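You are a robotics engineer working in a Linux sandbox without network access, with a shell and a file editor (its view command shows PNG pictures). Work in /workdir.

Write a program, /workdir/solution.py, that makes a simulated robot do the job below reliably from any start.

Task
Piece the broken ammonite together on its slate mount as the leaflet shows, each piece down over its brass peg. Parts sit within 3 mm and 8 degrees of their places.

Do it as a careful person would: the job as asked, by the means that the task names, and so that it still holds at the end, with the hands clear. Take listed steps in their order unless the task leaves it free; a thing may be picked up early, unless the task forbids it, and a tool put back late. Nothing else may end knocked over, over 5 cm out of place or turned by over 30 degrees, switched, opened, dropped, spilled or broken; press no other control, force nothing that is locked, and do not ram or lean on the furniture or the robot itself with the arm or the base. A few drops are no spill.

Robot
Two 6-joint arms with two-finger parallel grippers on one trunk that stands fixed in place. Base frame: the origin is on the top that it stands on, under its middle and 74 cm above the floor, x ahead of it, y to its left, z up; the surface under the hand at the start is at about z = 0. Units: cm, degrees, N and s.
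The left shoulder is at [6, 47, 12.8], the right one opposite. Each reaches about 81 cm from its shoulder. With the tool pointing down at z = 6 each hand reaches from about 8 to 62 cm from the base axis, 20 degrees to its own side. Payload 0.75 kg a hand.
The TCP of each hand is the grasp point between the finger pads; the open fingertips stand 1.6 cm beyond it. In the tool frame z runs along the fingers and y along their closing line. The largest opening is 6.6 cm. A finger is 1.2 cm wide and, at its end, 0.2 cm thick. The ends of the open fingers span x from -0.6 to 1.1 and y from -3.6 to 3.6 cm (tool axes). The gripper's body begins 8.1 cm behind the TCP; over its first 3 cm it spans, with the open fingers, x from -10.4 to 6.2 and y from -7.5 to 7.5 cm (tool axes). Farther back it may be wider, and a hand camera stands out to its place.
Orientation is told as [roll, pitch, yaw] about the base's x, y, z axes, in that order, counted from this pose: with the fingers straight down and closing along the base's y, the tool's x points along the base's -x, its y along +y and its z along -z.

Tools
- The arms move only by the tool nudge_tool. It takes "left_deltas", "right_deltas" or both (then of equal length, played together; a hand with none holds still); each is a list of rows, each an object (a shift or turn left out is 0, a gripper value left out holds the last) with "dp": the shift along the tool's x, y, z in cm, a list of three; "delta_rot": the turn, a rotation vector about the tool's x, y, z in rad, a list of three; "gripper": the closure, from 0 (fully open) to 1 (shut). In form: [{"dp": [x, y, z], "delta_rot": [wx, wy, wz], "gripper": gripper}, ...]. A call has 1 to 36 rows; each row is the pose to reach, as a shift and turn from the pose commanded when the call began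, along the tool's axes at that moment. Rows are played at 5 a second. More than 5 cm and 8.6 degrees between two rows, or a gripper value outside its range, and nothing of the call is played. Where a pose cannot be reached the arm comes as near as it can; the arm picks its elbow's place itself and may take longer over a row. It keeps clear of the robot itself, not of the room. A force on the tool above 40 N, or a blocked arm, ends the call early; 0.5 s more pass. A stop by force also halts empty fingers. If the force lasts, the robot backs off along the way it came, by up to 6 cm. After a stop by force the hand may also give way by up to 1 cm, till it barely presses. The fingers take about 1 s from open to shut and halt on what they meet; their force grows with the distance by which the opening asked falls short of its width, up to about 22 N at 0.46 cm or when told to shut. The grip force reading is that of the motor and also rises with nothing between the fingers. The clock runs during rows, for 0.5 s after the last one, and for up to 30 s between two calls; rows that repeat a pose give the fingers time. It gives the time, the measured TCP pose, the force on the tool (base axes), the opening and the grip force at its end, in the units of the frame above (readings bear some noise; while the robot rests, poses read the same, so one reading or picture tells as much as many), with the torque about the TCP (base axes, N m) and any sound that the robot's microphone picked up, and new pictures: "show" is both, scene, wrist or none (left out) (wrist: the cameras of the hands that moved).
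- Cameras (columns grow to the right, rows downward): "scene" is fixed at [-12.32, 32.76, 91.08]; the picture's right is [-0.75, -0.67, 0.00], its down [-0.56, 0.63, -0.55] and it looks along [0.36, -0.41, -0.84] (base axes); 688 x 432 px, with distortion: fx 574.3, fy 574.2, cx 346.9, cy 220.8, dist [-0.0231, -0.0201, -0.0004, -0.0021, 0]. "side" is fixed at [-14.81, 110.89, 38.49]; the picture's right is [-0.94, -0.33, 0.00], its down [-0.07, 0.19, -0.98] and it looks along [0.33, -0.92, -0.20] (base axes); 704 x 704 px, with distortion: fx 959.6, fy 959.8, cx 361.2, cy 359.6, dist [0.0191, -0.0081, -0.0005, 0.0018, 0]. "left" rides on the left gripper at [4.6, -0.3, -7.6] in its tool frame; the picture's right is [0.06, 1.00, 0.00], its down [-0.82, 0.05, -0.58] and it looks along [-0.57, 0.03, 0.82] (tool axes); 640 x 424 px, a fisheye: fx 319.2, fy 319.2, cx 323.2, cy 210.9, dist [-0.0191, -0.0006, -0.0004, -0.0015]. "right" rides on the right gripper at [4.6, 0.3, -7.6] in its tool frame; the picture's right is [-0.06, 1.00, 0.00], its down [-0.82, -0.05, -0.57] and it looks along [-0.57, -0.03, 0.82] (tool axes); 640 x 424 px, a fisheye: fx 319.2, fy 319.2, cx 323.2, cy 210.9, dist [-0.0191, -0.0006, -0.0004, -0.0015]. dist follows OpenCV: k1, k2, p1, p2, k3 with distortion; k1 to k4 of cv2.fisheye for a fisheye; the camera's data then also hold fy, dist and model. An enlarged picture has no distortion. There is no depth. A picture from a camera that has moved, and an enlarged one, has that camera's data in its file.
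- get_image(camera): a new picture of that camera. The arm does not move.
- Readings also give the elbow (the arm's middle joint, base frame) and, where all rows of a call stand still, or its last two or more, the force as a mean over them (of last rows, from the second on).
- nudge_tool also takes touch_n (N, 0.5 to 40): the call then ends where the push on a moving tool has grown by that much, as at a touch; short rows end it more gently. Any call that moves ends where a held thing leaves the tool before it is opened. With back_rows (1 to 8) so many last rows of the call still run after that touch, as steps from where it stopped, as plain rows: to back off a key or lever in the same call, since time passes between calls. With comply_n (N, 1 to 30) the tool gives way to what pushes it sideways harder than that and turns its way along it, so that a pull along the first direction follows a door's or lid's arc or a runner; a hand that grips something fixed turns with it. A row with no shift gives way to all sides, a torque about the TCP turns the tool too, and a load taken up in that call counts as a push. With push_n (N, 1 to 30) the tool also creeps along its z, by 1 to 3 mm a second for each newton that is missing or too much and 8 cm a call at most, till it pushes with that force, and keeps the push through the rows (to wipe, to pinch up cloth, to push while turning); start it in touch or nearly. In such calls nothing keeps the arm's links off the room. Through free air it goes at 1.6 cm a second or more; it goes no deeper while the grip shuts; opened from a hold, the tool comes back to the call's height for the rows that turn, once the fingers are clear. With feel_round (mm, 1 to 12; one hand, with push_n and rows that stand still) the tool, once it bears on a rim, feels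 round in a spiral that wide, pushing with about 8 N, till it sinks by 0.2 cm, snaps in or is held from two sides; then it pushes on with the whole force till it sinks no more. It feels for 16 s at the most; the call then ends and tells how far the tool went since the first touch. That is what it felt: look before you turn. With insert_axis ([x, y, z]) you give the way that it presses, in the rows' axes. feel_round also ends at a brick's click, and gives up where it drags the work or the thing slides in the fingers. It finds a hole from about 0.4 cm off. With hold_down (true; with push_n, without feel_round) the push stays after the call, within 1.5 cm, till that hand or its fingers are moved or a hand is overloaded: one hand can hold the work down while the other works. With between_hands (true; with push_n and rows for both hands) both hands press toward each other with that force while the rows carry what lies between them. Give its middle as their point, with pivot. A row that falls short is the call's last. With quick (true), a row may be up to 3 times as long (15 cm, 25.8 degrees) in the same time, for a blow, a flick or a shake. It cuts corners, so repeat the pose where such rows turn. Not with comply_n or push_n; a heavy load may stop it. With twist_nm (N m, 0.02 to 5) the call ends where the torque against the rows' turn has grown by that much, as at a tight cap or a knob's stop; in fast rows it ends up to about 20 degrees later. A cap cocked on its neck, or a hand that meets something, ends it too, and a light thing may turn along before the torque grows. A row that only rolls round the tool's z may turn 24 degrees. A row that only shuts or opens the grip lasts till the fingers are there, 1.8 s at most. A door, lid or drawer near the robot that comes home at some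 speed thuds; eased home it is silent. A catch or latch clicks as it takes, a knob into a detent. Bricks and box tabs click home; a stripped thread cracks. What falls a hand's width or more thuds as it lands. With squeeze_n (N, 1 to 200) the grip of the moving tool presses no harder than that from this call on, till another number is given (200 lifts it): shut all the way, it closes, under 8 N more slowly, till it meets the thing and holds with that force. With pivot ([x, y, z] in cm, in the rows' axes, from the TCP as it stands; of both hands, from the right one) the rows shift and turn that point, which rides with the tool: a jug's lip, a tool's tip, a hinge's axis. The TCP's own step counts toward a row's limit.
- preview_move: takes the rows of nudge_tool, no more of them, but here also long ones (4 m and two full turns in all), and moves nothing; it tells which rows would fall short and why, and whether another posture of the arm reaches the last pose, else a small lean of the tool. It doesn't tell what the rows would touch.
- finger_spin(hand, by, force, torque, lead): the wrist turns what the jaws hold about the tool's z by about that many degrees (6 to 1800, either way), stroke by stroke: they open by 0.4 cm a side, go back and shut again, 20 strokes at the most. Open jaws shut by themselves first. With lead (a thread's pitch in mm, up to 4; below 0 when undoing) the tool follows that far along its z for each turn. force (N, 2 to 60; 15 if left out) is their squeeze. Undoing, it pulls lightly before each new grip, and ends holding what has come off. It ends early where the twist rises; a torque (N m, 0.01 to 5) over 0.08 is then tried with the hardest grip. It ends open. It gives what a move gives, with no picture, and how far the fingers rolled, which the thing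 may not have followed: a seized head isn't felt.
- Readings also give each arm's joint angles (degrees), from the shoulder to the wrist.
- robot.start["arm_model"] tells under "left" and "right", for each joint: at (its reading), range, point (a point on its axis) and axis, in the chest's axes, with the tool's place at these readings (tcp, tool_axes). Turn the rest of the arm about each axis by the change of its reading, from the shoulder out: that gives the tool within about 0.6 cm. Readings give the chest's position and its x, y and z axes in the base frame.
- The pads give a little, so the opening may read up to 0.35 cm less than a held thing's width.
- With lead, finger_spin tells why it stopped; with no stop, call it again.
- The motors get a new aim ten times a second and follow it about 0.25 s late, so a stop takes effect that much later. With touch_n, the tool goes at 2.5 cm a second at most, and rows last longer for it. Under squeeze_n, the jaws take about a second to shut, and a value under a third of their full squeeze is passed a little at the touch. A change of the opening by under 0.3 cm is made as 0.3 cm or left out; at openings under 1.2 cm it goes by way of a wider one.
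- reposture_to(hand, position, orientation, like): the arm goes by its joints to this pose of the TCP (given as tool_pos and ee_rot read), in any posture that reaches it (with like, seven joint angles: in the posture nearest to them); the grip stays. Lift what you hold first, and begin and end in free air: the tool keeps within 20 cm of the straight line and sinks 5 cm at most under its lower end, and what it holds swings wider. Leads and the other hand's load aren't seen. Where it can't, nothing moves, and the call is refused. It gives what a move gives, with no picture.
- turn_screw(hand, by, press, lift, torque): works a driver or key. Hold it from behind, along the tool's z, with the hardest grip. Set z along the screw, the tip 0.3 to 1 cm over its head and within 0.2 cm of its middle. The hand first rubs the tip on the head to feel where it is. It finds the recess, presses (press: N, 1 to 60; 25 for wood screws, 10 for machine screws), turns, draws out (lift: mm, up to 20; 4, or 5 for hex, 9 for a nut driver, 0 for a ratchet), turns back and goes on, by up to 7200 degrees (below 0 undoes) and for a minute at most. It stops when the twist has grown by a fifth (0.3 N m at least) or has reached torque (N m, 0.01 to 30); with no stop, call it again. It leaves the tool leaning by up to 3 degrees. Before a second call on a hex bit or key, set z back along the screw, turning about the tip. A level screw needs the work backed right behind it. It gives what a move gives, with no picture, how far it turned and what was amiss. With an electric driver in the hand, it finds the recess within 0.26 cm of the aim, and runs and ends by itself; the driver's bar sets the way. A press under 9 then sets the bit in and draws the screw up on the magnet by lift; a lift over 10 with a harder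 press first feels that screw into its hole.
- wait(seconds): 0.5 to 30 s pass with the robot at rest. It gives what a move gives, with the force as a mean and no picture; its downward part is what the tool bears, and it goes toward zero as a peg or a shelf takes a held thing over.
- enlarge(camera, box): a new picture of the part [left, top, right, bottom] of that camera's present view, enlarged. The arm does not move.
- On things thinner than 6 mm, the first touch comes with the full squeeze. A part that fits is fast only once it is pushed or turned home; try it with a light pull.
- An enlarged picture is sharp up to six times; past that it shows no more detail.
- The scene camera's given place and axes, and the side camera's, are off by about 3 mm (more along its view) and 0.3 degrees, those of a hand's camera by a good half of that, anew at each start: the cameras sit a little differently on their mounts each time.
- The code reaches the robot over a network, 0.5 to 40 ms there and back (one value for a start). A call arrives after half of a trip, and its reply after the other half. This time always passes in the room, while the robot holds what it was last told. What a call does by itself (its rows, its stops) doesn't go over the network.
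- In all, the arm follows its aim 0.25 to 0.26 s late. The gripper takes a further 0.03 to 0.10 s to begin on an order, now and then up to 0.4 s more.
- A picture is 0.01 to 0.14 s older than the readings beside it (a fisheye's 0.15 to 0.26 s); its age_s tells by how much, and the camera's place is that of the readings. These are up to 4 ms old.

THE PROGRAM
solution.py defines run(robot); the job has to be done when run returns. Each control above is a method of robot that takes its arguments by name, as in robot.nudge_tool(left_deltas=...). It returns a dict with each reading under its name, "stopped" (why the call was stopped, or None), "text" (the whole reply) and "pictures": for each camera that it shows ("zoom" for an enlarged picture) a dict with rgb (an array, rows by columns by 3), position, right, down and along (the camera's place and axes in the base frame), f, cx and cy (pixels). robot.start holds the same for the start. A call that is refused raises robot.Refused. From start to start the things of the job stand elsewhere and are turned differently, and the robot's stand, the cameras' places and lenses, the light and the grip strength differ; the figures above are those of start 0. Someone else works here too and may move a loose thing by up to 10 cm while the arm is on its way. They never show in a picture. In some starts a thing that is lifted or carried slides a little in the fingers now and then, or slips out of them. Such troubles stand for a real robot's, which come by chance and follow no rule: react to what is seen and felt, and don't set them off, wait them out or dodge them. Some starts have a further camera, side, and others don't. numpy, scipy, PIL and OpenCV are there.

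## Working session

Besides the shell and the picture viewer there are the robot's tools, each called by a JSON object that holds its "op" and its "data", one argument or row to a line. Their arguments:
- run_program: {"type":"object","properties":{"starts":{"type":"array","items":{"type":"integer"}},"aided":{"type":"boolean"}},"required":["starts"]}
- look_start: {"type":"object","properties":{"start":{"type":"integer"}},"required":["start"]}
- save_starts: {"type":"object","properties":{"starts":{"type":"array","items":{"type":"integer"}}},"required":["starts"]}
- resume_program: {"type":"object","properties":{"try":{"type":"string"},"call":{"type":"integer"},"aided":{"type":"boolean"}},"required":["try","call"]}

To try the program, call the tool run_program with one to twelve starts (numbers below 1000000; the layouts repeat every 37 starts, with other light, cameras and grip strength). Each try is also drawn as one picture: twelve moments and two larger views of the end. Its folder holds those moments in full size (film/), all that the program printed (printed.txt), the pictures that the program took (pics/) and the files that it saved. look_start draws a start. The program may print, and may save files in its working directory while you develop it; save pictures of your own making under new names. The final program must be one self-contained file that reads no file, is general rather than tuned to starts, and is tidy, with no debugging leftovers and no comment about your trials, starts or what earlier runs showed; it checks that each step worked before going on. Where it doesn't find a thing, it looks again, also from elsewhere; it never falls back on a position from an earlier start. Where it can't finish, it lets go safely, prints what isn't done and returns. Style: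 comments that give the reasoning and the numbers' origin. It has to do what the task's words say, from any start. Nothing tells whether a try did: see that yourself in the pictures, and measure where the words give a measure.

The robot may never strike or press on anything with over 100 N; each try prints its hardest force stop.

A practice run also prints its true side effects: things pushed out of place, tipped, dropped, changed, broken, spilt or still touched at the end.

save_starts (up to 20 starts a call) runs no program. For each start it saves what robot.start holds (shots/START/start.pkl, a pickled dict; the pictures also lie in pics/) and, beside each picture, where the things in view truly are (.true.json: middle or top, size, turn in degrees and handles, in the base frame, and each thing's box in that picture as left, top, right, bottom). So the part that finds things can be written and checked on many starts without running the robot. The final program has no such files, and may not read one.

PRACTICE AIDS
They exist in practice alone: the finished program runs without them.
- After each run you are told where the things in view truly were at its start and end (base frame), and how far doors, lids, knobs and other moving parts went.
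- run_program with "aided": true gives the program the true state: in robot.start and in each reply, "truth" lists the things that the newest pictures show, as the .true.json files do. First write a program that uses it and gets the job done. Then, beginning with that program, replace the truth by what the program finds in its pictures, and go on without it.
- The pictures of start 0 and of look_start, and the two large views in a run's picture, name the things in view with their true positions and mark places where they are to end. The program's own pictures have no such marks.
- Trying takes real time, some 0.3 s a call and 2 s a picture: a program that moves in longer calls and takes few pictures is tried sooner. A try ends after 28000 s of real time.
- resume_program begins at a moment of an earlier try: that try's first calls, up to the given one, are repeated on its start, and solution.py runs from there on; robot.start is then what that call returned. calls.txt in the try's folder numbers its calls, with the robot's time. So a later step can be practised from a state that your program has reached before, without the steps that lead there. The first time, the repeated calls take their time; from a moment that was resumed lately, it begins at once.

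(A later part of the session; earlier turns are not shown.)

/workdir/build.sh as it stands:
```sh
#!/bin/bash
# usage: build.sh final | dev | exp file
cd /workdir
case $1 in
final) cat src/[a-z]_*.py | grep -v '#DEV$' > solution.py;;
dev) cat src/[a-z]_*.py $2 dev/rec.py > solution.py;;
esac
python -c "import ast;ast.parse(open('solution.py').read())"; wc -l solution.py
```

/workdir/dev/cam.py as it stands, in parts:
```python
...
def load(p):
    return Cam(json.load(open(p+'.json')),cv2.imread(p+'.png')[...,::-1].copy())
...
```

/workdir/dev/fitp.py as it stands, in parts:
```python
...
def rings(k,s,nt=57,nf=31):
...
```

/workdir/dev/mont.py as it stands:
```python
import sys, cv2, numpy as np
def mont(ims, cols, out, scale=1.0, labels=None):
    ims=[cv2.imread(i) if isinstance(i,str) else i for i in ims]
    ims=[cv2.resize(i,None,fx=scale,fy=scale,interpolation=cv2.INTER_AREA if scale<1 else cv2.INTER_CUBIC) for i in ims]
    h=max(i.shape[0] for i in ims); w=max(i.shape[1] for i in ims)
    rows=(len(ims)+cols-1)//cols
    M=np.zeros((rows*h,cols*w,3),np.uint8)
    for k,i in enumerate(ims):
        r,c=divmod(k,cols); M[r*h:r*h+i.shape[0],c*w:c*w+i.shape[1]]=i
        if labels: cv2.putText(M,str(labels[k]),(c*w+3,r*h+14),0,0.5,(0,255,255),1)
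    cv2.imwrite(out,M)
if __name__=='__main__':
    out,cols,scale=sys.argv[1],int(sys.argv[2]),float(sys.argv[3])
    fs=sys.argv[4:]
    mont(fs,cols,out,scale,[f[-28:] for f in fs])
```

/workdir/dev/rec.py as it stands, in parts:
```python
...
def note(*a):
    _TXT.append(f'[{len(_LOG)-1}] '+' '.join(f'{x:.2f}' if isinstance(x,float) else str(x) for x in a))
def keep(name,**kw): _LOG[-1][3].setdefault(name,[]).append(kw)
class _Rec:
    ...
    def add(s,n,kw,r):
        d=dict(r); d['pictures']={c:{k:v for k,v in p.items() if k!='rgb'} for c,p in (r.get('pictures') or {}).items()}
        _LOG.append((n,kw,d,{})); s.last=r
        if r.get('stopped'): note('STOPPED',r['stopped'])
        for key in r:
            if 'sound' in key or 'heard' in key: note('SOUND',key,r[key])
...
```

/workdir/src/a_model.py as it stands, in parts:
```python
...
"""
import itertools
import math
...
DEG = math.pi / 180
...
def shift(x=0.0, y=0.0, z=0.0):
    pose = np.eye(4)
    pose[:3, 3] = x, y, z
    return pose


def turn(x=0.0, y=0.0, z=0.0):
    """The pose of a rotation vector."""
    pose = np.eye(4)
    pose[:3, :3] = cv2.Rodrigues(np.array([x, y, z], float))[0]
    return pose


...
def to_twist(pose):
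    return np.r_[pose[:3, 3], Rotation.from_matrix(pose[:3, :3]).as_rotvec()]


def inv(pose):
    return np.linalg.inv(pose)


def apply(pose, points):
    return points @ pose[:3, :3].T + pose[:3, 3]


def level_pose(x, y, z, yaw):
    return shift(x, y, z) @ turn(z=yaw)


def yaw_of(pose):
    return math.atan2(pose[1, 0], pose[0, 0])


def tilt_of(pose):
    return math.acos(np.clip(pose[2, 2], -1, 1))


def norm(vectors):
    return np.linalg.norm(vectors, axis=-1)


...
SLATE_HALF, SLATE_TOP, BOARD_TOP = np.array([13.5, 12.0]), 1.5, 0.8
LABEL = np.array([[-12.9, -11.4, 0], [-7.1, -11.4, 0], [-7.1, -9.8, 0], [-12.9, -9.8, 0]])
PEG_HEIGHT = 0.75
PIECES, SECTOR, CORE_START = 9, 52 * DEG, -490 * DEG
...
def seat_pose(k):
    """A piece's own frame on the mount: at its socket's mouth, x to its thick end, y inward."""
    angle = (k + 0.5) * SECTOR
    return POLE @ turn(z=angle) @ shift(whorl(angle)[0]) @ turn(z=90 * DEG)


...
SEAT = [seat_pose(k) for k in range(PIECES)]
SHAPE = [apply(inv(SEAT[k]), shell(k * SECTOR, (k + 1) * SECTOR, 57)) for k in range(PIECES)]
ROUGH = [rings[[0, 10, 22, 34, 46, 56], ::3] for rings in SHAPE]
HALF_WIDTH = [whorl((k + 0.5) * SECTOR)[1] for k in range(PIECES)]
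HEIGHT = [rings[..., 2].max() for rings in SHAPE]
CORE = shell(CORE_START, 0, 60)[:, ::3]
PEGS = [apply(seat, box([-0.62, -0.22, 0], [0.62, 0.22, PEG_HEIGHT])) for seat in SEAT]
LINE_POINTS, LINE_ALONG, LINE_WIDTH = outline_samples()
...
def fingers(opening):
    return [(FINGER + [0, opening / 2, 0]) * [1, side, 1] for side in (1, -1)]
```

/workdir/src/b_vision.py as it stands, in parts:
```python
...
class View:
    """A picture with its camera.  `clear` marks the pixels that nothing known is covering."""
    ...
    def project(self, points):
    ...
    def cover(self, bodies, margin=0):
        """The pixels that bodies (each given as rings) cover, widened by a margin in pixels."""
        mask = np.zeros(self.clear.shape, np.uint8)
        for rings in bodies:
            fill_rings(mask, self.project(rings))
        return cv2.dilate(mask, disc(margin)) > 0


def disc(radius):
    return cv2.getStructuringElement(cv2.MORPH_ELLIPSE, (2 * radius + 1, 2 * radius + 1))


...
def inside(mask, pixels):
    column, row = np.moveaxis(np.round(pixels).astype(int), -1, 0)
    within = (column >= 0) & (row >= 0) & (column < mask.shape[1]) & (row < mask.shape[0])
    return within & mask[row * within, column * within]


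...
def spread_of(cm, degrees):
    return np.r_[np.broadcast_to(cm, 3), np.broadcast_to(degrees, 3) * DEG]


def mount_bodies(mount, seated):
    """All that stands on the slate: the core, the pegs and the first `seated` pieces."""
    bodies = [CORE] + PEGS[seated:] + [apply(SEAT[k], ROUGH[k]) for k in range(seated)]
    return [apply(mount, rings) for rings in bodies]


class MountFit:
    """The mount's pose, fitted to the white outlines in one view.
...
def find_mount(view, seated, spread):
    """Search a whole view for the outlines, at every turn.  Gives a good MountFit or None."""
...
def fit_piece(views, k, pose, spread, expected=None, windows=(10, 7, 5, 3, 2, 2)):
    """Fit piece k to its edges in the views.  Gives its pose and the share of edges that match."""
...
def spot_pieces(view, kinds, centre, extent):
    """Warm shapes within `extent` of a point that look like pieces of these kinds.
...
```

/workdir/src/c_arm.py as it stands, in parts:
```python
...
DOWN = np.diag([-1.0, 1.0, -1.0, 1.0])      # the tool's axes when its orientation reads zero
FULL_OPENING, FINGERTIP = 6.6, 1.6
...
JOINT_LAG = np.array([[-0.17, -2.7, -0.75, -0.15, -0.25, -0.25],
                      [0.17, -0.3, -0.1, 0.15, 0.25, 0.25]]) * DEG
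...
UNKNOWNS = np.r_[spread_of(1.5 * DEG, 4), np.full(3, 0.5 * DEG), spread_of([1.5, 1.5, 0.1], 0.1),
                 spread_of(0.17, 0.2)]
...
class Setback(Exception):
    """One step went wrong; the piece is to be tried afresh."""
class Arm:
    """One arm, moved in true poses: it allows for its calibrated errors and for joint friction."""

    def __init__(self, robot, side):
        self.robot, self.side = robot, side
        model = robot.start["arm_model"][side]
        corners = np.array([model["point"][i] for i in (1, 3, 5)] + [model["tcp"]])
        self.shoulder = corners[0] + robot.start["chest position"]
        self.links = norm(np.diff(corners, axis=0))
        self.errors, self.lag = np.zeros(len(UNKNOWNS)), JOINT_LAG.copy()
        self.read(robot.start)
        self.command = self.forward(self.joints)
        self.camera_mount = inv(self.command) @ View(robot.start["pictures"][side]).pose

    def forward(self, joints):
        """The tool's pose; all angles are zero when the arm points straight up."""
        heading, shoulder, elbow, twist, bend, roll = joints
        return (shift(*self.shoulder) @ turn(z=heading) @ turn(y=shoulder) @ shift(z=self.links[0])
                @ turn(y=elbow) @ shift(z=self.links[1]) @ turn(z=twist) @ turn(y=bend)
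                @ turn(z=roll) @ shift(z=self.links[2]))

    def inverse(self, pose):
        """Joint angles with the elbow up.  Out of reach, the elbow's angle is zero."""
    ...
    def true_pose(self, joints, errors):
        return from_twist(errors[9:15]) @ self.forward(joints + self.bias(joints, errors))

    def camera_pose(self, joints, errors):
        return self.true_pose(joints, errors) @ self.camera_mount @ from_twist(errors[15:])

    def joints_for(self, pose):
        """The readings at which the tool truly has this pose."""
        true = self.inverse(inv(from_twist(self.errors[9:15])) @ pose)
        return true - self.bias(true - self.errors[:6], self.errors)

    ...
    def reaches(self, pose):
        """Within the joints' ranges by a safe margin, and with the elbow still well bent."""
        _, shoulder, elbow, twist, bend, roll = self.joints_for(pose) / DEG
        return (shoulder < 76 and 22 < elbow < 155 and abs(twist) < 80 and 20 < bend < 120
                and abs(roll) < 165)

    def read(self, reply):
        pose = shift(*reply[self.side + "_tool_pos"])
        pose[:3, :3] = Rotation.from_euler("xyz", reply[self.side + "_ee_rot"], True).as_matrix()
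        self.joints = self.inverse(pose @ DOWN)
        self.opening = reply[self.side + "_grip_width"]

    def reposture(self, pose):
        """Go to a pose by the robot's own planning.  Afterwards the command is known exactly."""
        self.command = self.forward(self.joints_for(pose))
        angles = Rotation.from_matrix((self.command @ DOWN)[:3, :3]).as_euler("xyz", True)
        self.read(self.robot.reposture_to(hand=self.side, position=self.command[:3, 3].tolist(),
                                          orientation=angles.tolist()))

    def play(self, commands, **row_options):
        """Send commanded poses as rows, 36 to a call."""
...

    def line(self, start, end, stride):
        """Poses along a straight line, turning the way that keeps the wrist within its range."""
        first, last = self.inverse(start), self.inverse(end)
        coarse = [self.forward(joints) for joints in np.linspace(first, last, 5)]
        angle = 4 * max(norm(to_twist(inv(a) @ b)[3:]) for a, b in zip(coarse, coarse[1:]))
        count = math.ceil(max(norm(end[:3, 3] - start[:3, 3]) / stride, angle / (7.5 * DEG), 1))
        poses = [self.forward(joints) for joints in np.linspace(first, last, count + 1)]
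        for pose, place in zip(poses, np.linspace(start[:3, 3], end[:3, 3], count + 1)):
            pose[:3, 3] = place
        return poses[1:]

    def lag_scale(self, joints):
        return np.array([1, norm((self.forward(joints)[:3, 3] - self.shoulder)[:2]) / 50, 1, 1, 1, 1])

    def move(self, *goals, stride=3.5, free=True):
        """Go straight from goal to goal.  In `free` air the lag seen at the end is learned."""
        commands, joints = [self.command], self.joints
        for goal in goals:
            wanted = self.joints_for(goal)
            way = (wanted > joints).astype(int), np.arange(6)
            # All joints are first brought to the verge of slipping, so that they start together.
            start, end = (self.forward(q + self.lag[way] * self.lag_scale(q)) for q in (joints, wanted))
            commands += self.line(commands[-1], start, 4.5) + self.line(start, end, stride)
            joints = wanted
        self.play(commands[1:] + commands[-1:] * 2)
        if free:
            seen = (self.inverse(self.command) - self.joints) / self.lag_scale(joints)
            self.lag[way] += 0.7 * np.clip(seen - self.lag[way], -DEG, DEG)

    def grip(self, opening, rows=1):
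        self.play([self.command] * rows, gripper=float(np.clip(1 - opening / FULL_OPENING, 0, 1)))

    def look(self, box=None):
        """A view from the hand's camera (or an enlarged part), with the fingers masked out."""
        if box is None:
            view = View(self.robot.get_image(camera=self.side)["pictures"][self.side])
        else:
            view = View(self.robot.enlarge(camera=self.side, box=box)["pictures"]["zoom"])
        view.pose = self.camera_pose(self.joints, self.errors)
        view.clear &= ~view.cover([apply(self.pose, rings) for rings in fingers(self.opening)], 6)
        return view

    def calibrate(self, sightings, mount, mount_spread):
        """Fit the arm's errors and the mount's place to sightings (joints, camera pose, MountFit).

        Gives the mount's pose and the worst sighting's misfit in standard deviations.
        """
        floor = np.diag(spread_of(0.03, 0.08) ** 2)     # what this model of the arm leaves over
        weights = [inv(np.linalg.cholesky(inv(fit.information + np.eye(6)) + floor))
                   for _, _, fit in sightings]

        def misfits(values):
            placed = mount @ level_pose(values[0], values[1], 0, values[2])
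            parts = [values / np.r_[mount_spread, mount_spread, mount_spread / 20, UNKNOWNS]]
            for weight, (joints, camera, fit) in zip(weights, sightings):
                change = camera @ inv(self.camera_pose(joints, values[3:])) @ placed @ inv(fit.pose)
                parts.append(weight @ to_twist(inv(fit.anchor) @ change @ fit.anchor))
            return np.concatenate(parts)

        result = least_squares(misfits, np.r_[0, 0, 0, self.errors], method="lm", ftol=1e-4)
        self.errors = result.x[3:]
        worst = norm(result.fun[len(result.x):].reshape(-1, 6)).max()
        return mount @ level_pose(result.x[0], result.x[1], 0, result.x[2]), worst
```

```bash
cd /workdir; python - <<'E'
p='/workdir/src/c_arm.py'; s=open(p).read()
a=s.index("    def line(self"); b=s.index("    def calibrate")
s=s[:a]+'''    def line(self, start, end, stride):
        """Poses along a straight line.  They turn about the vertical, so that a held piece stays
        level, and that way round which keeps the last joint within its range."""
        change = self.inverse(end) - self.inverse(start)
        swing = change[0] - change[5]
        for _ in range(3):
            swing += to_twist(end @ inv(turn(z=swing) @ start))[5]
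        lean = to_twist(inv(turn(z=swing) @ start) @ end)[3:]
        way = end[:3, 3] - start[:3, 3]
        count = math.ceil(max(norm(way) / stride, (abs(swing) + norm(lean)) / (7.5 * DEG), 1))
        poses = []
        for part in np.arange(1, count + 1) / count:
            poses.append(turn(z=part * swing) @ start @ turn(*part * lean))
            poses[-1][:3, 3] = start[:3, 3] + part * way
        return poses

    def drawn_in(self, pose):
        """The pose, brought as much nearer to the shoulder as keeps the elbow from straightening."""
        wrist = pose[:3, 3] - self.links[2] * pose[:3, 2] - self.shoulder
        excess = max(0.0, norm(wrist) - 0.985 * self.links[:2].sum())
        return shift(*-excess * wrist[:2] / norm(wrist[:2])) @ pose

    def lag_scale(self, joints):
        return np.array([1, norm((self.forward(joints)[:3, 3] - self.shoulder)[:2]) / 50, 1, 1, 1, 1])

    def aim(self, joints):
        """The command that brings the joints to these angles, going their present ways."""
        lag = self.lag[self.rising, range(6)] + self.extra_lag
        return self.forward(joints + lag * self.lag_scale(joints))

    def move(self, *goals, stride=3.5, free=True):
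        """Go straight from goal to goal.  In `free` air, the lag seen at the end is learned."""
        commands, joints = [self.command], self.joints
        run_up = np.zeros(6)
        for start, end in zip((self.pose,) + goals, goals):
            for pose in self.line(start, end, stride):
                step = self.joints_for(pose) - joints
                reversing = (abs(step) > 0.03 * DEG) & ((step > 0) != self.rising)
                if reversing.any():     # take up their friction first, so that all start together
                    self.rising = self.rising ^ reversing
                    commands += self.line(commands[-1], self.aim(joints), 4.5)
                joints, run_up = joints + step, run_up * ~reversing + abs(step)
                commands += self.line(commands[-1], self.aim(joints), 4.8)
        self.play(commands[1:] + commands[-1:] * 2)
        if free:
            way = self.rising, range(6)
            seen = (self.inverse(self.command) - self.joints) / self.lag_scale(joints)
            seen = np.clip(seen, JOINT_LAG[way] - 2 * DEG, JOINT_LAG[way] + 2 * DEG)
            self.lag[way] += 0.3 * (seen - self.lag[way]) * (run_up > DEG)
            self.extra_lag = seen - self.lag[way]

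    def trim(self, point, error):
        """Shift a point near the tool sideways by a small error.  The wrist alone does it: with
        its short lever it sticks and slips in steps a third as long as the arm's."""
        local = apply(inv(self.pose), point)
        nudges = 1e-4 * np.eye(6)[3:5]
        slopes = [apply(self.true_pose(self.joints + nudge, self.errors), local) - point
                  for nudge in nudges]
        amounts = np.linalg.solve(np.array(slopes)[:, :2].T, error[:2])
        self.move(self.true_pose(self.joints + amounts @ nudges, self.errors))

    def grip(self, opening):
        self.play([self.command] * 3, gripper=float(np.clip(1 - opening / FULL_OPENING, 0, 1)))

    def look(self):
        """A view from the hand's camera, with the fingers masked out."""
        view = View(self.robot.get_image(camera=self.side)["pictures"][self.side])
        view.pose = self.camera_pose(self.joints, self.errors)
        view.hide([apply(self.pose, rings) for rings in fingers(self.opening)], 6)
        return view

'''+s[b:]
s=s.replace("""        self.errors, self.lag = np.zeros(len(UNKNOWNS)), JOINT_LAG.copy()
""","""        self.errors = np.zeros(len(UNKNOWNS))
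        self.lag, self.extra_lag, self.rising = JOINT_LAG.copy(), np.zeros(6), np.ones(6, int)
""")
s=s.replace("def line(self, start, end, stride):","def line(self, start, end, stride, angle=8.4 * DEG):").replace("/ (7.5 * DEG), 1))","/ angle, 1))").replace("for pose in self.line(start, end, stride):","for pose in self.line(start, end, stride, 8 * DEG):")
open(p,'w').write(s)

p='/workdir/src/b_vision.py'; s=open(p).read()
s=s.replace('''        return cv2.dilate(mask, disc(margin)) > 0
''','''        return cv2.dilate(mask, disc(margin)) > 0

    def hide(self, bodies, margin):
        self.clear = self.clear & ~self.cover(bodies, margin)
''')
s=s.replace('''the core, the pegs and the first `seated` pieces."""
    bodies = [CORE] + PEGS[seated:] + [apply(SEAT[k], ROUGH[k]) for k in range(seated)]
''','''the core, the seated pieces and the bare pegs."""
    bodies = [CORE] + [apply(SEAT[k], ROUGH[k]) if k in seated else PEGS[k] for k in range(PIECES)]
''')
open(p,'w').write(s)
E
cat > src/d_plan.py <<'E'

# ------------------------------------------------------------------------------------ planning

CARRY_HEIGHT = 6.8      # of a carried piece's underside: 1.5 cm over the tallest thing in its way
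SKEW = -math.atan(math.log(2.1) / (2 * math.pi))    # the centre line runs outward by this angle
PAD = shift(0.2, 0, 0.9)                            # the spot of the pads that is to bear
# The gripper's body, from the robot's data sheet: the fingers' rail and, across it, the housing.
BODY = np.array([(x, y, -8.1) for x in np.linspace(-10.4, 6.2, 15) for y in np.linspace(-7.5, 7.5, 13)
                 if abs(x) < 4 or abs(y) < 4])

Grip = collections.namedtuple("Grip", "arm along flip pitch opening")


def tool_on_piece(k, grip):
    """The tool's pose in a piece's frame.  It pinches the piece across its width, where that is
    greatest, but with the fingertips at least 0.5 cm above the underside."""
    across = inv(SEAT[k]) @ seat_pose(k + grip.along) @ shift(z=max(0.85 * HALF_WIDTH[k], 1.2))
    return across @ turn(z=SKEW + grip.flip) @ turn(y=grip.pitch) @ DOWN @ inv(PAD)


def raised(pose, height=CARRY_HEIGHT):
    return shift(z=max(height - pose[2, 3], 0)) @ pose


def overhang(tool):
    """How far out the foot of the leaflet has to be for the gripper's body to clear it.  The
    leaflet stands behind the work and leans back by 0.73 cm for each cm of height."""
    x, _, z = apply(tool, BODY).T
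    return (x - 0.7 * z).max()


def far_edge(mount):
    return mount[0, 3] + abs(mount[0, :2]) @ SLATE_HALF


class Planner:
    """Chooses how piece k gets from where it lies to its seat.  Costs are in arbitrary points."""

    def __init__(self, arms, mount, seated, loose, k):
        self.arms, self.mount, self.k, self.lying = arms, mount, k, loose[k]
        bodies = [apply(pose, SHAPE[j][::2]) for j, pose in loose.items() if j != k]
        bodies += [apply(mount @ SEAT[j], SHAPE[j][::2]) for j in seated] + mount_bodies(mount, ())
        points = np.vstack([rings.reshape(-1, 3) for rings in bodies])
        self.obstacles, self.footprints = cKDTree(points), cKDTree(points[:, :2])

    def crowding(self, piece, grip):
        """The cost of the gripper's body coming near things, the leaflet or the robot's trunk."""
        tool = piece @ tool_on_piece(self.k, grip)
        if not all(grip.arm.reaches(pose @ inv(piece) @ tool) for pose in (piece, raised(piece))):
            return math.inf
        body = apply(tool, BODY)
        open_table = max(far_edge(self.mount), apply(piece, ROUGH[self.k])[..., 0].max())
        stretch = 35 - grip.arm.joints_for(tool)[2] / DEG
        return (4 * max(0, 1.5 - self.obstacles.query(body, distance_upper_bound=2)[0].min())
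                + 4 * max(0, 3 - body[:, 2].min()) + max(0, overhang(tool) - open_table)
                + 2 * max(0, 7 - norm(body[:, :2]).min()) + 0.1 * max(0, stretch))

    def pinching(self, piece, grip):
        """The cost of the open fingers coming near other things, and of an awkward grip."""
        tool = piece @ tool_on_piece(self.k, grip)
        wedges = [np.linspace(rings[0], rings[1], 14) for rings in fingers(grip.opening)]
        room = self.obstacles.query(apply(tool, np.array(wedges)), distance_upper_bound=1)[0].min()
        spare = grip.opening - 2 * HALF_WIDTH[self.k]
        return (12 * max(0, 0.6 - room) + 0.8 * (2.0 - spare) + 6 * abs(grip.along)
                + (grip.pitch / (18 * DEG)) ** 2)

    def best_grip(self, source, target, arms, thorough=True):
        """The cheapest (cost, grip) for carrying the piece from one pose to another."""
        options = [(math.inf, None)]
        alongs, spares = ((0, -0.18, 0.18), (2.0, 1.3, 0.8)) if thorough else ((0,), (2.0,))
        for arm, along, flip, pitch in itertools.product(arms, alongs, (0, math.pi), range(-24, 25, 8)):
            grips = [Grip(arm, along, flip, pitch * DEG, 2 * HALF_WIDTH[self.k] + spare)
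                     for spare in spares]
            cost = self.crowding(target, grips[0])
            if cost < math.inf:
                cost += self.crowding(source, grips[0])
            if cost < math.inf:
                options += [(cost + self.pinching(source, grip), grip) for grip in grips]
        return min(options, key=lambda option: option[0])

    def resting_places(self):
        """Poses on bare slate where the piece can lie for a while, the roomiest first."""
        places, outline = [], ROUGH[self.k][:, [1, 5, -2]].reshape(-1, 3)
        for x, y, yaw in itertools.product(range(-11, 12, 2), range(-10, 11, 2), range(0, 360, 30)):
            local = level_pose(x, y, 0, yaw * DEG)
            to_edge = (SLATE_HALF - abs(apply(local, outline)[:, :2])).min()
            room = self.footprints.query(apply(self.mount @ local, outline)[:, :2])[0].min()
            on_label = (apply(local, outline)[:, :2] < LABEL.max(0)[:2] + 0.3).all(1).any()
            if to_edge > 0 and room > 1.2 and not on_label:
                places.append((min(room, to_edge + 2), self.mount @ local))
        return [pose for _, pose in sorted(places, key=lambda place: -place[0])]

    def plan(self):
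        """The grip for the next carry, and the resting place that it goes to, if any.

        Each arm reaches only part of the mount.  So a piece may have to be laid on the slate first,
        to be taken from there by the other hand or with another grip.
        """
        seat = self.mount @ SEAT[self.k]
        cost, grip = self.best_grip(self.lying, seat, self.arms)
        best, detour = (cost, grip, None), 4.0
        for place in self.resting_places() if cost > detour + 1 else []:
            onward = detour + self.best_grip(place, seat, self.arms, False)[0]
            if onward < best[0] and self.best_grip(self.lying, place, self.arms, False)[1]:
                cost, grip = self.best_grip(self.lying, place, self.arms)
                best = min(best, (cost + onward, grip, place), key=lambda option: option[0])
                detour += 0.1       # later places are tighter, and the search has to end
            if detour > best[0]:
                break
        if best[1] is None:
            raise Setback("no hand can take it from where it lies to its seat")
        return best[1:]

E
sed -i 's/^import itertools/import collections\nimport itertools/' src/a_model.py
cd dev; cat >> lib.py <<'E'
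SZ=[4.5,5.0,5.6,6.2,6.9,7.6,8.5,9.4,10.4]
def tpose(t):
    k=int(np.argmin(abs(np.array(SZ)-max(t['size'])))); P=SHAPE[k].reshape(-1,3); c=(P.min(0)+P.max(0))/2
    return k,level_pose(*t['centre'],(t['yaw']+180)*DEG)@shift(*-c)
def tworld(i):
    T=[t for f in glob.glob(f'/workdir/shots/{i}/pics/*.true.json') for t in json.load(open(f))['things']]
    m=[t for t in T if 'mount' in t['name']][0]
    return level_pose(*m['centre'][:2],1.5,m['yaw']*DEG),dict(tpose(t) for t in T if 'piece' in t['name']),T
def fakearms(i):
    class R: start=pickle.load(open(f'/workdir/shots/{i}/start.pkl','rb'))
    return [Arm(R,h) for h in ('left','right')]
E
cat > t12.py <<'E'
from lib import *
for i in range(int(sys.argv[1]),37,2):
    M,L,T=tworld(i); arms=fakearms(i); o=[]; t0=time.time()
    for k in range(9):
        if k not in L: o.append('?'); continue
        P=Planner(arms,M,range(k),{j:p for j,p in L.items() if j>=k},k)
        try: g,pl=P.plan()
        except Setback: o.append('FAIL'); continue
        c=P.crowding(L[k],g)+P.pinching(L[k],g)-(g.pitch/18/DEG)**2
        o.append(f"{g.arm.side[0]}{g.pitch/DEG:.0f}"+('H' if pl is not None else '')+(f'({c:.1f})' if c>1 else ''))
    print(i,M[:2,3],*o,round(time.time()-t0))
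E
export OMP_NUM_THREADS=1; python t12.py 0 > /tmp/a & python t12.py 1 >/tmp/b; wait; sort -n /tmp/a /tmp/b
```

```text
0 [32.5 -6. ] l0 l-8 r0 l0H r0 r16(1.1) l0 l0 r0 2
1 [32.5 -6. ] l0 l-8 r0 l0H r0 r16(1.1) l0 l0 r0 2
2 [32.8 -4.8] l0 l-8 r0 l0H r0 r0H l0 l0 r0 3
3 [34.4 -5. ] l0 l-8 r0 l0H r-8 r0H l0 l0 r0 2
4 [33.5  4.8] l0 l0 r0 l0 r24(1.1) l-24(1.1) l0 l0 r0 0
5 [32.5 -1. ] l0 l24(1.1) r0 l8H r8 r0H l0 l0 r0 2
6 [29.8 -1.5] l0 l0 r0 l16(1.1) r8 r0H l0 l0 r0 1
7 [32.5 -6. ] l0 l-8 r0 l0H r0 r16(1.1) l0 l0 r0 2
8 [24.9  4.2] l0 l0 r0 l0 r0 r0 l0 l0 r8 0
9 [30.4 -6.9] l0 l-8 r0 l0H r0 r0 l0 l0 r0 2
10 [28.6 -8.4] l-8H l-8H r0 l0 r0 r0 l-8 l-8H r0 1
11 [32.5 -1. ] l0 l0 r0 l24(1.1) r8 r0H l0 l0 r0 1
12 [ 34.2 -11.4] l16 l-24 r0 l0H r0 r0 l0 l-8 r0 2
13 [31.9 -5.6] l-16 l-8H r0 l0 r0 r0 l-8 l-24(1.1) r0 1
14 [28.  -6.2] l0 l-8 r0 l0H r0 r0 l0 l0 r0 2
15 [34.  -4.9] l8 l8H r0 l0 r0 r0 l0 l24 r0 1
16 [32.1 -6.6] l16 l-8H r0 l0 r0 r0 l-8 l8H r0 1
17 [31.8 -5.6] l0 l-8 r0 l0H r0 r16(1.1) l0 l0 r0 2
18 [32.5 -1. ] l0 l0 r0 l24(1.3) r8 r0H l0 l0 r0 1
19 [32.5 -6. ] l0 l-8 r0 l-8H r0 r16(1.1) l0 l0 r0 2
20 [33.1 -5.6] l0 l-8 r0 l0H r0 r0H l0 l0 r0 2
21 [32.2 -5.2] l0 l-8 r0 l0H r0 r-24(1.1) l0 l0 r0 2
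22 [31.4 -0.7] l0 l0 r0 l16(1.1) r-8 r0H l0 l0 r0 1
23 [34.3  9.6] l0 l0 r24(1.1) l0 r0H l-8 l0 l0 r0 1
24 [31.5 -6.7] l0 l-8 r0 l0H r0 r0 l0 l0 r0 2
25 [ 32.5 -11. ] l-16 l-24 r0 l0H r0 r0 l0 l-8 r0 2
26 [32.5 -6. ] l0 l-8 r0 l0H r0 r16(1.1) l0 l0 r0 2
27 [30.8 -6.2] l0 l-8 r0 l0H r0 r0 l0 l0 r0 2
28 [26.3 -5.3] l0 l0 r0 l-24(3.0) r0 r0 l0 l0 r0 0
29 [32.6 -5.9] l0 l-8 r0 l0H r0 r8(1.1) l0 l0 r0 2
30 [34.5 -4.9] l0 l-8 r0 l0H r-8 r0H l0 l0 r0 2
31 [33.7 -6.6] l0 l-16 r0 l0H r0 r24(1.1) l0 l0 r0 2
32 [31.6 -6.2] l0 l-8 r0 l0H r0 r16 l0 l0 r0 2
33 [32.5  4. ] l0 l0 r0 l0 r-24 l-24(1.1) l0 l0 r0 0
34 [28.4 -5.6] l0 l-8 r0 l0H r0 r0 l0 l0 r0 2
35 [33.1  8.5] l0 l0 r16(1.1) l0 r0H r0H l0 l0 r0 1
36 [30.  -5.7] l0 l-8 r0 l0H r0 r0 l0 l0 r0 2
```

```bash
cd /workdir
cat > src/e_job.py <<'E'

# ------------------------------------------------------------------------------------- the job

# Where a hand goes to look the table over: ahead, and to its own side.  Likely places come first.
PIECE_LOOKOUTS = [(19, 20), (32, 20), (33, 37), (21, 35), (18, 3), (33, 4), (44, 38), (33, 56)]
MOUNT_LOOKOUTS = [(27, 5), (20, -6), (33, 12), (19, 18), (32, 30)]
# Calibration views of the mount, spread over each wrist joint's range: the tool's roll, its lean
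# toward the shoulder and sideways (degrees), and its distance.
CALIBRATION_VIEWS = [(-130, 20, 0, 13), (-65, 10, 18, 11), (0, 30, 0, 16), (0, 5, 0, 9),
                     (65, 10, -18, 11), (130, 20, 0, 13)]
ANYHOW = spread_of(1, 15)                       # a piece that may lie askew, as across a board's edge
LEVEL = spread_of([1, 1, 0.5], [0.1, 0.1, 15])
UNCALIBRATED = spread_of(3, [5, 5, 20])         # the readings' errors, from the robot's data sheet


def levelled(pose, z=None):
    return level_pose(pose[0, 3], pose[1, 3], pose[2, 3] if z is None else z, yaw_of(pose))


def apart(k, one, other):
    """How far any point of piece k is moved between two poses."""
    return norm(apply(one, ROUGH[k]) - apply(other, ROUGH[k])).max()


class Job:
    def __init__(self, robot):
        self.robot = robot
        self.arms = [Arm(robot, "left"), Arm(robot, "right")]
        self.arm = None         # the one at work; the other waits at its own side
        self.mount = None
        self.loose = {}         # piece -> where it was last seen
        self.seated = set()

    # ---- moving about

    def travel(self, goal, height=0.0):
        """Take the tool up, across at no less than `height`, and down to the goal."""
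        height = max(height, CARRY_HEIGHT + FINGERTIP + 0.5)
        start, end = raised(self.arm.pose, height), raised(goal, height)
        # While it turns, the gripper's body keeps off the leaflet and the trunk as at both ends.
        far = max(overhang(start), overhang(end), 0 if self.mount is None else far_edge(self.mount))
        near = min(7, *(apply(pose, BODY)[:, 0].min() for pose in (start, end)))
        across = []
        for pose in self.arm.line(start, end, 3, 7.5 * DEG):
            ahead = max(0, near - apply(pose, BODY)[:, 0].min()) - max(0, overhang(pose) - far)
            across.append(self.arm.drawn_in(shift(ahead) @ pose))
        self.arm.move(self.arm.drawn_in(start), *across, self.arm.drawn_in(goal))

    @staticmethod
    def waiting_pose(arm):
        return shift(arm.shoulder[0] + 27, arm.shoulder[1], 24) @ DOWN

    def use(self, arm):
        if self.arm not in (None, arm):
            self.travel(self.waiting_pose(self.arm))
        self.arm = arm

    def look_from(self, ahead, aside):
        self.travel(shift(ahead, aside * np.sign(self.arm.shoulder[1]), 22) @ DOWN)
        return self.arm.look()

    def look_at(self, point, roll, lean, sway, distance):
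        """A view of a point; the tool leans farther toward the shoulder where it must to reach."""
        heading = math.atan2(*(point - self.arm.shoulder)[1::-1])
        for extra in range(30):
            pose = (level_pose(*point, heading) @ shift(-extra / 2) @ turn(y=-(lean + extra) * DEG)
                    @ turn(x=sway * DEG) @ DOWN @ turn(z=roll * DEG) @ shift(1, 0, -distance))
            if self.arm.reaches(pose):
                break
        self.travel(pose)
        return self.arm.look()

    # ---- finding things

    def search_mount(self):
        for lookout in MOUNT_LOOKOUTS:
            view = self.look_from(*lookout)
            fit = find_mount(view, self.seated, UNCALIBRATED)
            if fit:
                return view, fit
        raise Setback("the mount's outlines are not to be seen")

    def calibrate(self):
        """Calibrate both arms on the mount.  The first also settles where the mount is."""
        for arm in self.arms:
            self.use(arm)
            arm.errors = np.zeros(len(UNKNOWNS))
            view, fit = self.search_mount()
            sightings, leeway = [(arm.joints, view.pose, fit)], 0.001
            if arm is self.arms[0]:
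                self.mount, leeway = levelled(fit.pose, SLATE_TOP), 5
            self.mount, misfit = arm.calibrate(sightings, self.mount, leeway)
            for angles in CALIBRATION_VIEWS[::1 if arm.joints[5] < 0 else -1]:
                view = self.look_at(self.mount[:3, 3], *angles)
                fit = MountFit(view, self.mount, (), self.mount[:3, 3], spread_of(1, 3),
                               (12, 12, 8, 5, 3, 2))
                fit = fit if fit.good else find_mount(view, (), UNCALIBRATED)
                if fit:
                    sightings.append((arm.joints, view.pose, fit))
                    self.mount, misfit = arm.calibrate(sightings, self.mount, leeway)
            note('calibrated', arm.side, len(sightings), misfit, self.mount[:2, 3], yaw_of(self.mount) / DEG, arm.errors / UNKNOWNS)  #DEV
            if len(sightings) < 5 or misfit > 7:
                raise Setback("the views of the mount do not agree")

    def candidates(self, view, kinds, centre, extent):
        """Loose pieces in a view, as (merit, k, pose)."""
        view.hide([apply(self.mount, rings) for rings in
                   [CORE] + [apply(SEAT[j], ROUGH[j]) for j in self.seated]], 2)
        found = []
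        for k, pose in itertools.chain(*spot_pieces(view, kinds, centre, extent)):
            pose, share = fit_piece([view], k, pose, spread_of([1, 1, 0.4], [5, 5, 15]))
            in_view = inside(view.clear, view.project(apply(pose, ROUGH[k]))).mean()
            # A piece looks like its neighbour in size seen from nearer; then it would float or sink.
            lowest = apply(pose, ROUGH[k])[..., 2].min()
            off_ground = max(0, -0.2 - lowest, lowest - self.ground(pose) - 0.2)
            found.append((share * (0.5 + 0.5 * in_view) - 0.3 * off_ground, k, pose))
        return sorted(found, key=lambda candidate: -candidate[0])

    def ground(self, pose):
        """The height of the highest surface that a piece may be lying on there."""
        return SLATE_TOP if (abs((inv(self.mount) @ pose)[:2, 3]) < SLATE_HALF + 1).all() else BOARD_TOP

    def survey(self, kinds):
        """Look the table over with both hands until these pieces are found."""
        found, settled = [], {}
        for lookouts in (PIECE_LOOKOUTS[:4], PIECE_LOOKOUTS[4:]):
            for arm in sorted(self.arms, key=lambda arm: arm is not self.arm):
                self.use(arm)
                for lookout in lookouts:
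                    view = self.look_from(*lookout)
                    unseated = [k for k in range(PIECES) if k not in self.seated]
                    found += self.candidates(view, unseated, view.pose[:2, 3] + [12, 0], 20)
                    settled = {}
                    for merit, k, pose in sorted(found, key=lambda candidate: -candidate[0]):
                        taken = any(norm(pose[:2, 3] - other[:2, 3]) < HALF_WIDTH[j] + HALF_WIDTH[k] - 0.3
                                    for j, (_, other) in settled.items())
                        if merit > 0.55 and k not in settled and not taken:
                            settled[k] = merit, pose
                    self.loose.update({k: pose for k, (_, pose) in settled.items() if k in kinds})
                    note('survey', arm.side, lookout, *[f'{k}:{m:.2f}{p[:3, 3]}' for k, (m, p) in sorted(settled.items())])  #DEV
                    if all(k in settled and settled[k][0] > 0.8 for k in kinds):
                        return

    def sight(self, k, view):
        """Find piece k in a near view, at its last place or round about, and note where it is."""
        kinds = [j for j in range(max(k - 1, 0), min(k + 2, PIECES)) if j not in self.seated]
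        found = self.candidates(view, kinds, self.loose[k][:2, 3], 12)
        note('sight', k, *[f'{j}:{m:.2f}{p[:3, 3]}' for m, j, p in found[:4]])  #DEV
        for merit, j, pose in found:
            outdone = any(better > merit and norm(other[:2, 3] - pose[:2, 3]) < 2
                          for better, _, other in found)
            if j == k and merit > 0.55 and not outdone:
                self.loose[k] = pose
                return pose
        del self.loose[k]
        raise Setback("it is not where it was last seen")

    def planner(self, k):
        return Planner(self.arms, self.mount, self.seated, self.loose, k)

    def examine(self, k):
        """Plan the carry, and fix the piece's pose from two sides on the way down to it."""
        for _ in range(4):
            expected = self.loose[k]
            grip, resting_place = self.planner(k).plan()
            self.use(grip.arm)
            self.travel(expected @ shift(z=9) @ tool_on_piece(k, grip) @ shift(0, 4))
            first = self.arm.look()
            pose = self.sight(k, first)
            if apart(k, pose, expected) > 1.5:
                continue
            self.arm.move(self.arm.drawn_in(pose @ shift(z=6) @ tool_on_piece(k, grip)))
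            views = [first, self.arm.look()]
            pose, share = fit_piece(views, k, pose, ANYHOW)
            flat, flat_share = fit_piece(views, k, levelled(pose), LEVEL)
            note('examine', k, grip[1:], resting_place is not None, pose[:3, 3], tilt_of(pose) / DEG, float(share), float(flat_share))  #DEV
            if share > 0.6:
                self.loose[k] = flat if flat_share > share - 0.06 else pose
                return grip, resting_place
        raise Setback("its pose is not the same from one look to the next")

    def in_hand(self, k, view, held):
        """The piece's pose in the tool frame, which was `held` before: it may have slid since."""
        tool = self.arm.pose
        if self.arm.opening < HALF_WIDTH[k]:
            self.loose[k] = levelled(tool @ held, BOARD_TOP)
            raise Setback("it is not in the fingers")
        pose, share = fit_piece([view], k, tool @ held, spread_of(0.1, [0.3, 0.3, 3]), windows=(7, 5, 3, 2, 2))
        s0 = share  #DEV
        for pitch in (0, -15, 15, -30, 30):
            if share > 0.85:
                break
            other, other_share = fit_piece([view], k, tool @ PAD @ turn(y=pitch * DEG) @ inv(PAD) @ held,
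                                           spread_of(0.5, [2, 10, 5]), windows=(20, 12, 7, 5, 3, 2, 2))
            if other_share > share + 0.04:
                pose, share = other, other_share
        note('in hand', self.arm.opening, to_twist(inv(tool @ held) @ pose) / spread_of(1, 1), float(s0), float(share))  #DEV
        keep('held', k=k, pose=pose)  #DEV
        if share < 0.5:
            raise Setback("what the fingers hold does not look like it")
        view.hide([apply(pose, ROUGH[k])], 6)
        return inv(tool) @ pose

    # ---- handling a piece

    def pick(self, k, grip):
        """Take the piece and lift it.  Gives its pose in the tool frame."""
        arm, lying = self.arm, self.loose[k]
        tool = lying @ tool_on_piece(k, grip)
        tips = apply(tool, np.array(fingers(grip.opening))[:, 0])[..., 2].min()
        tool = tool @ shift(z=-max(0, apply(lying, ROUGH[k])[..., 2].min() + 0.3 - tips))
        arm.grip(grip.opening)
        arm.move(shift(*lying[:3, 2] * (HEIGHT[k] + 0.3)) @ tool)
        arm.move(tool, stride=1, free=False)
        note('at grasp', (inv(tool) @ arm.pose)[:3, 3], arm.opening)  #DEV
        if norm(arm.pose[:3, 3] - tool[:3, 3]) > 0.6:
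            raise Setback("the fingers did not get down beside it")
        arm.grip(0)
        # The fingers centre the piece between them and leave it lying as it was otherwise.
        held = inv(arm.pose) @ lying
        held[1, 3] = inv(tool_on_piece(k, grip))[1, 3]
        held = self.in_hand(k, arm.look(), held)
        arm.move(shift(z=1.5) @ arm.pose, stride=0.8)
        return held

    def carry(self, pose, held):
        """Bring the held piece over a pose, at the carrying height."""
        self.travel(raised(pose) @ inv(held), (raised(pose) @ inv(held))[2, 3])

    def let_go(self, k):
        """Take the push off, open no wider than the next whorl allows, and rise."""
        self.arm.move(self.arm.pose, free=False)
        self.arm.grip(self.arm.opening + 0.9 + 0.08 * k)
        self.arm.move(shift(z=HEIGHT[k] + 0.5) @ self.arm.pose, stride=0.8)
        self.travel(raised(self.arm.pose, CARRY_HEIGHT + 3))
        self.arm.grip(FULL_OPENING)

    def lay_down(self, k, held, place):
        self.carry(place, held)
        held = self.in_hand(k, self.arm.look(), held)
        self.arm.move(shift(z=0.8) @ place @ inv(held), stride=2)
        self.arm.move(shift(z=-0.2) @ place @ inv(held), stride=0.4, free=False)
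        self.loose[k] = place
        self.let_go(k)

    def outline_lookout(self, k, held):
        """Where to hold the piece near its seat so that most of the outlines show beside it."""
        view = self.arm.look()
        held = self.in_hand(k, view, held)
        camera = inv(self.arm.pose @ held) @ view.pose
        lines, seat = apply(self.mount, LINE_POINTS), self.mount @ SEAT[k]
        options = []
        for along, across in itertools.product((0, -2, 2), (0, -3, 3, -5.5, 5.5)):
            pose = raised(seat @ shift(along, across))
            view.pose = pose @ camera
            free = view.clear & ~view.cover(mount_bodies(self.mount, self.seated), 3)
            showing = inside(free, view.project(lines)) & (norm(lines - seat[:3, 3]) < 12)
            if self.arm.reaches(pose @ inv(held)):
                options.append((min(showing.sum(), 70) - math.hypot(along, across), pose))
        if not options:
            raise Setback("its seat is out of reach with the grip as it is")
        return max(options, key=lambda option: option[0])[1], held

    def seat_piece(self, k, held):
        """Put the held piece down over its peg and let go."""
        arm = self.arm
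        lookout, held = self.outline_lookout(k, held)
        self.carry(lookout, held)
        view = arm.look()
        held = self.in_hand(k, view, held)
        fit = MountFit(view, self.mount, self.seated, (self.mount @ SEAT[k])[:3, 3],
                       spread_of([0.3, 0.3, 0.05], [0.15, 0.15, 0.7]))
        note('mount', fit.hits, fit.expected, to_twist(inv(self.mount @ SEAT[k]) @ fit.pose @ SEAT[k]) / spread_of(1, 1))  #DEV
        if not fit.good:
            raise Setback("the mount is not where it was")
        seat = fit.pose @ SEAT[k]
        for miss in [(0, 0), (0, 0), (0.2, 0), (0, -0.2), (-0.15, 0), (0, 0.2), (0.25, -0.25)]:
            # The piece comes down a little outward of its place, where the gap between the broken
            # faces is wider, and moves in just above the peg.
            over = seat @ shift(*miss, PEG_HEIGHT + 0.3)
            arm.move(over @ shift(0, -0.7, HEIGHT[k]) @ inv(held), over @ shift(0, -0.7, 0.25) @ inv(held), stride=1.5)
            held = self.in_hand(k, arm.look(), held)
            arm.move(over @ inv(held), stride=0.4)
            for _ in range(4):
                socket = (arm.pose @ held)[:3, 3]
                note('over', to_twist(inv(seat) @ arm.pose @ held) / spread_of(1, 1))  #DEV
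                if norm((over[:3, 3] - socket)[:2]) < 0.05:
                    break
                arm.trim(socket, over[:3, 3] - socket)
            above = (inv(seat) @ arm.pose @ held)[2, 3]
            arm.move(shift(z=-above - 0.35) @ arm.pose, stride=0.3, free=False)
            note('down', to_twist(inv(seat) @ arm.pose @ held) / spread_of(1, 1))  #DEV
            held = self.in_hand(k, arm.look(), held)
            if (inv(seat) @ arm.pose @ held)[2, 3] < 0.25:
                self.loose[k] = seat
                self.let_go(k)
                return seat
            arm.move(shift(z=0.6) @ arm.pose, stride=0.4)
        raise Setback("it does not go down over its peg")

    def sits(self, k, view, seat):
        pose, share = fit_piece([view], k, seat, spread_of(0.2, 1), windows=(3, 3, 2, 2))
        note('sits', k, to_twist(inv(seat) @ pose) / spread_of(1, 1), float(share))  #DEV
        keep('sits', k=k, pose=pose, seat=seat)  #DEV
        return share > 0.6 and norm(pose[:3, 3] - seat[:3, 3]) < 0.3

    def advance(self, k):
        """One carry of piece k: to its seat, or to a resting place on the way there."""
        if k not in self.loose:
            self.survey([j for j in range(PIECES) if j not in self.seated and j not in self.loose])
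        if k not in self.loose:
            raise Setback("it is nowhere to be seen")
        grip, resting_place = self.examine(k)
        held = self.pick(k, grip)
        if resting_place is not None:
            self.lay_down(k, held, resting_place)
            return
        seat = self.seat_piece(k, held)
        if not self.sits(k, self.arm.look(), seat):
            raise Setback("it does not sit in its outline")
        self.seated.add(k)
        del self.loose[k]

    def work(self):
        for arm in self.arms:
            arm.reposture(self.waiting_pose(arm))
        self.calibrate()
        for k in range(PIECES):
            while k not in self.seated:
                self.advance(k)
        self.use(None)


def run(robot):
    Job(robot).work()
E
./build.sh dev
```

```text
1149 solution.py
```

{"op": "run_program", "data": {
  "starts": [0],
  "aided": true
}}

```text
start 0: the program crashed; ended at 234 s after 129 calls; force stops 0; side effects: none; picture: runs/007_start0/film.png
truly, at the start (base frame, cm): slate mount middle [32.5, -6.0, 1.8], turned -90.0 degrees; ammonite piece middle [43.2, -37.7, 2.8], turned -158.0 degrees; ammonite piece middle [39.3, 26.0, 2.7], turned 10.0 degrees; ammonite piece middle [26.1, 17.4, 2.5], turned -110.0 degrees; ammonite piece middle [24.3, -26.7, 2.4], turned 166.0 degrees; ammonite piece middle [36.5, -28.0, 2.2], turned -146.0 degrees; ammonite piece middle [42.8, 18.2, 2.1], turned 39.0 degrees; ammonite piece middle [25.8, -39.7, 2.0], turned -30.0 degrees; ammonite piece middle [29.1, 27.4, 1.9], turned 46.0 degrees; ammonite piece middle [34.7, 11.3, 1.8], turned -33.0 degrees; fossil board middle [33.5, 21.5, 0.4], turned -90.0 degrees; ammonite leaflet middle [61.5, -7.1, 13.3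], turned -91.0 degrees; fossil board middle [33.5, -33.5, 0.4], turned -90.0 degrees
truly, at the end (base frame, cm): slate mount middle [32.5, -6.0, 1.8], turned -90.0 degrees; ammonite piece middle [43.2, -37.7, 2.8], turned -158.0 degrees; ammonite piece middle [39.3, 26.0, 2.7], turned 10.0 degrees; ammonite piece middle [26.1, 17.4, 2.5], turned -110.0 degrees; ammonite piece middle [24.3, -26.7, 2.4], turned 166.0 degrees; ammonite piece middle [36.5, -28.0, 2.2], turned -146.0 degrees; ammonite piece middle [36.1, 17.1, 2.1], turned 39.0 degrees; ammonite piece middle [33.8, -9.4, 2.8], turned 177.0 degrees; ammonite piece middle [30.4, -7.0, 2.7], turned 124.0 degrees; ammonite piece middle [30.1, -3.3, 2.6], turned 72.0 degrees; fossil board middle [33.5, 21.5, 0.4], turned -90.0 degrees; duster middle [29.7, -59.6, 2.3], its own corners [[35.3, -58.7, 0.1], [30.1, -68.4, 0.8], [25.6, -68.2, 0.1], [31.3, -48.8, 0.9]], 19% lying open; fossil board middle [33.5, -33.5, 0.4], turned -90.0 degrees; ammonite leaflet middle [61.5, -7.1, 13.3], turned -91.0 degrees
calls 130 pics 50 cpu 13
Traceback (most recent call last):
  File "solution.py", line 1145, in run
    try: _run(_Rec(robot))
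         ~~~~^^^^^^^^^^^^^
  File "solution.py", line 1116, in run
    Job(robot).work()
    ~~~~~~~~~~~~~~~^^
  File "solution.py", line 1111, in work
    self.advance(k)
    ~~~~~~~~~~~~^^^
  File "solution.py", line 1094, in advance
    grip, resting_place = self.examine(k)
                          ~~~~~~~~~~~~^^^
  File "solution.py", line 950, in examine
    pose = self.sight(k, first)
  File "solution.py", line 937, in sight
    raise Setback("it is not where it was last seen")
<run_path>.Setback: it is not where it was last seen
```

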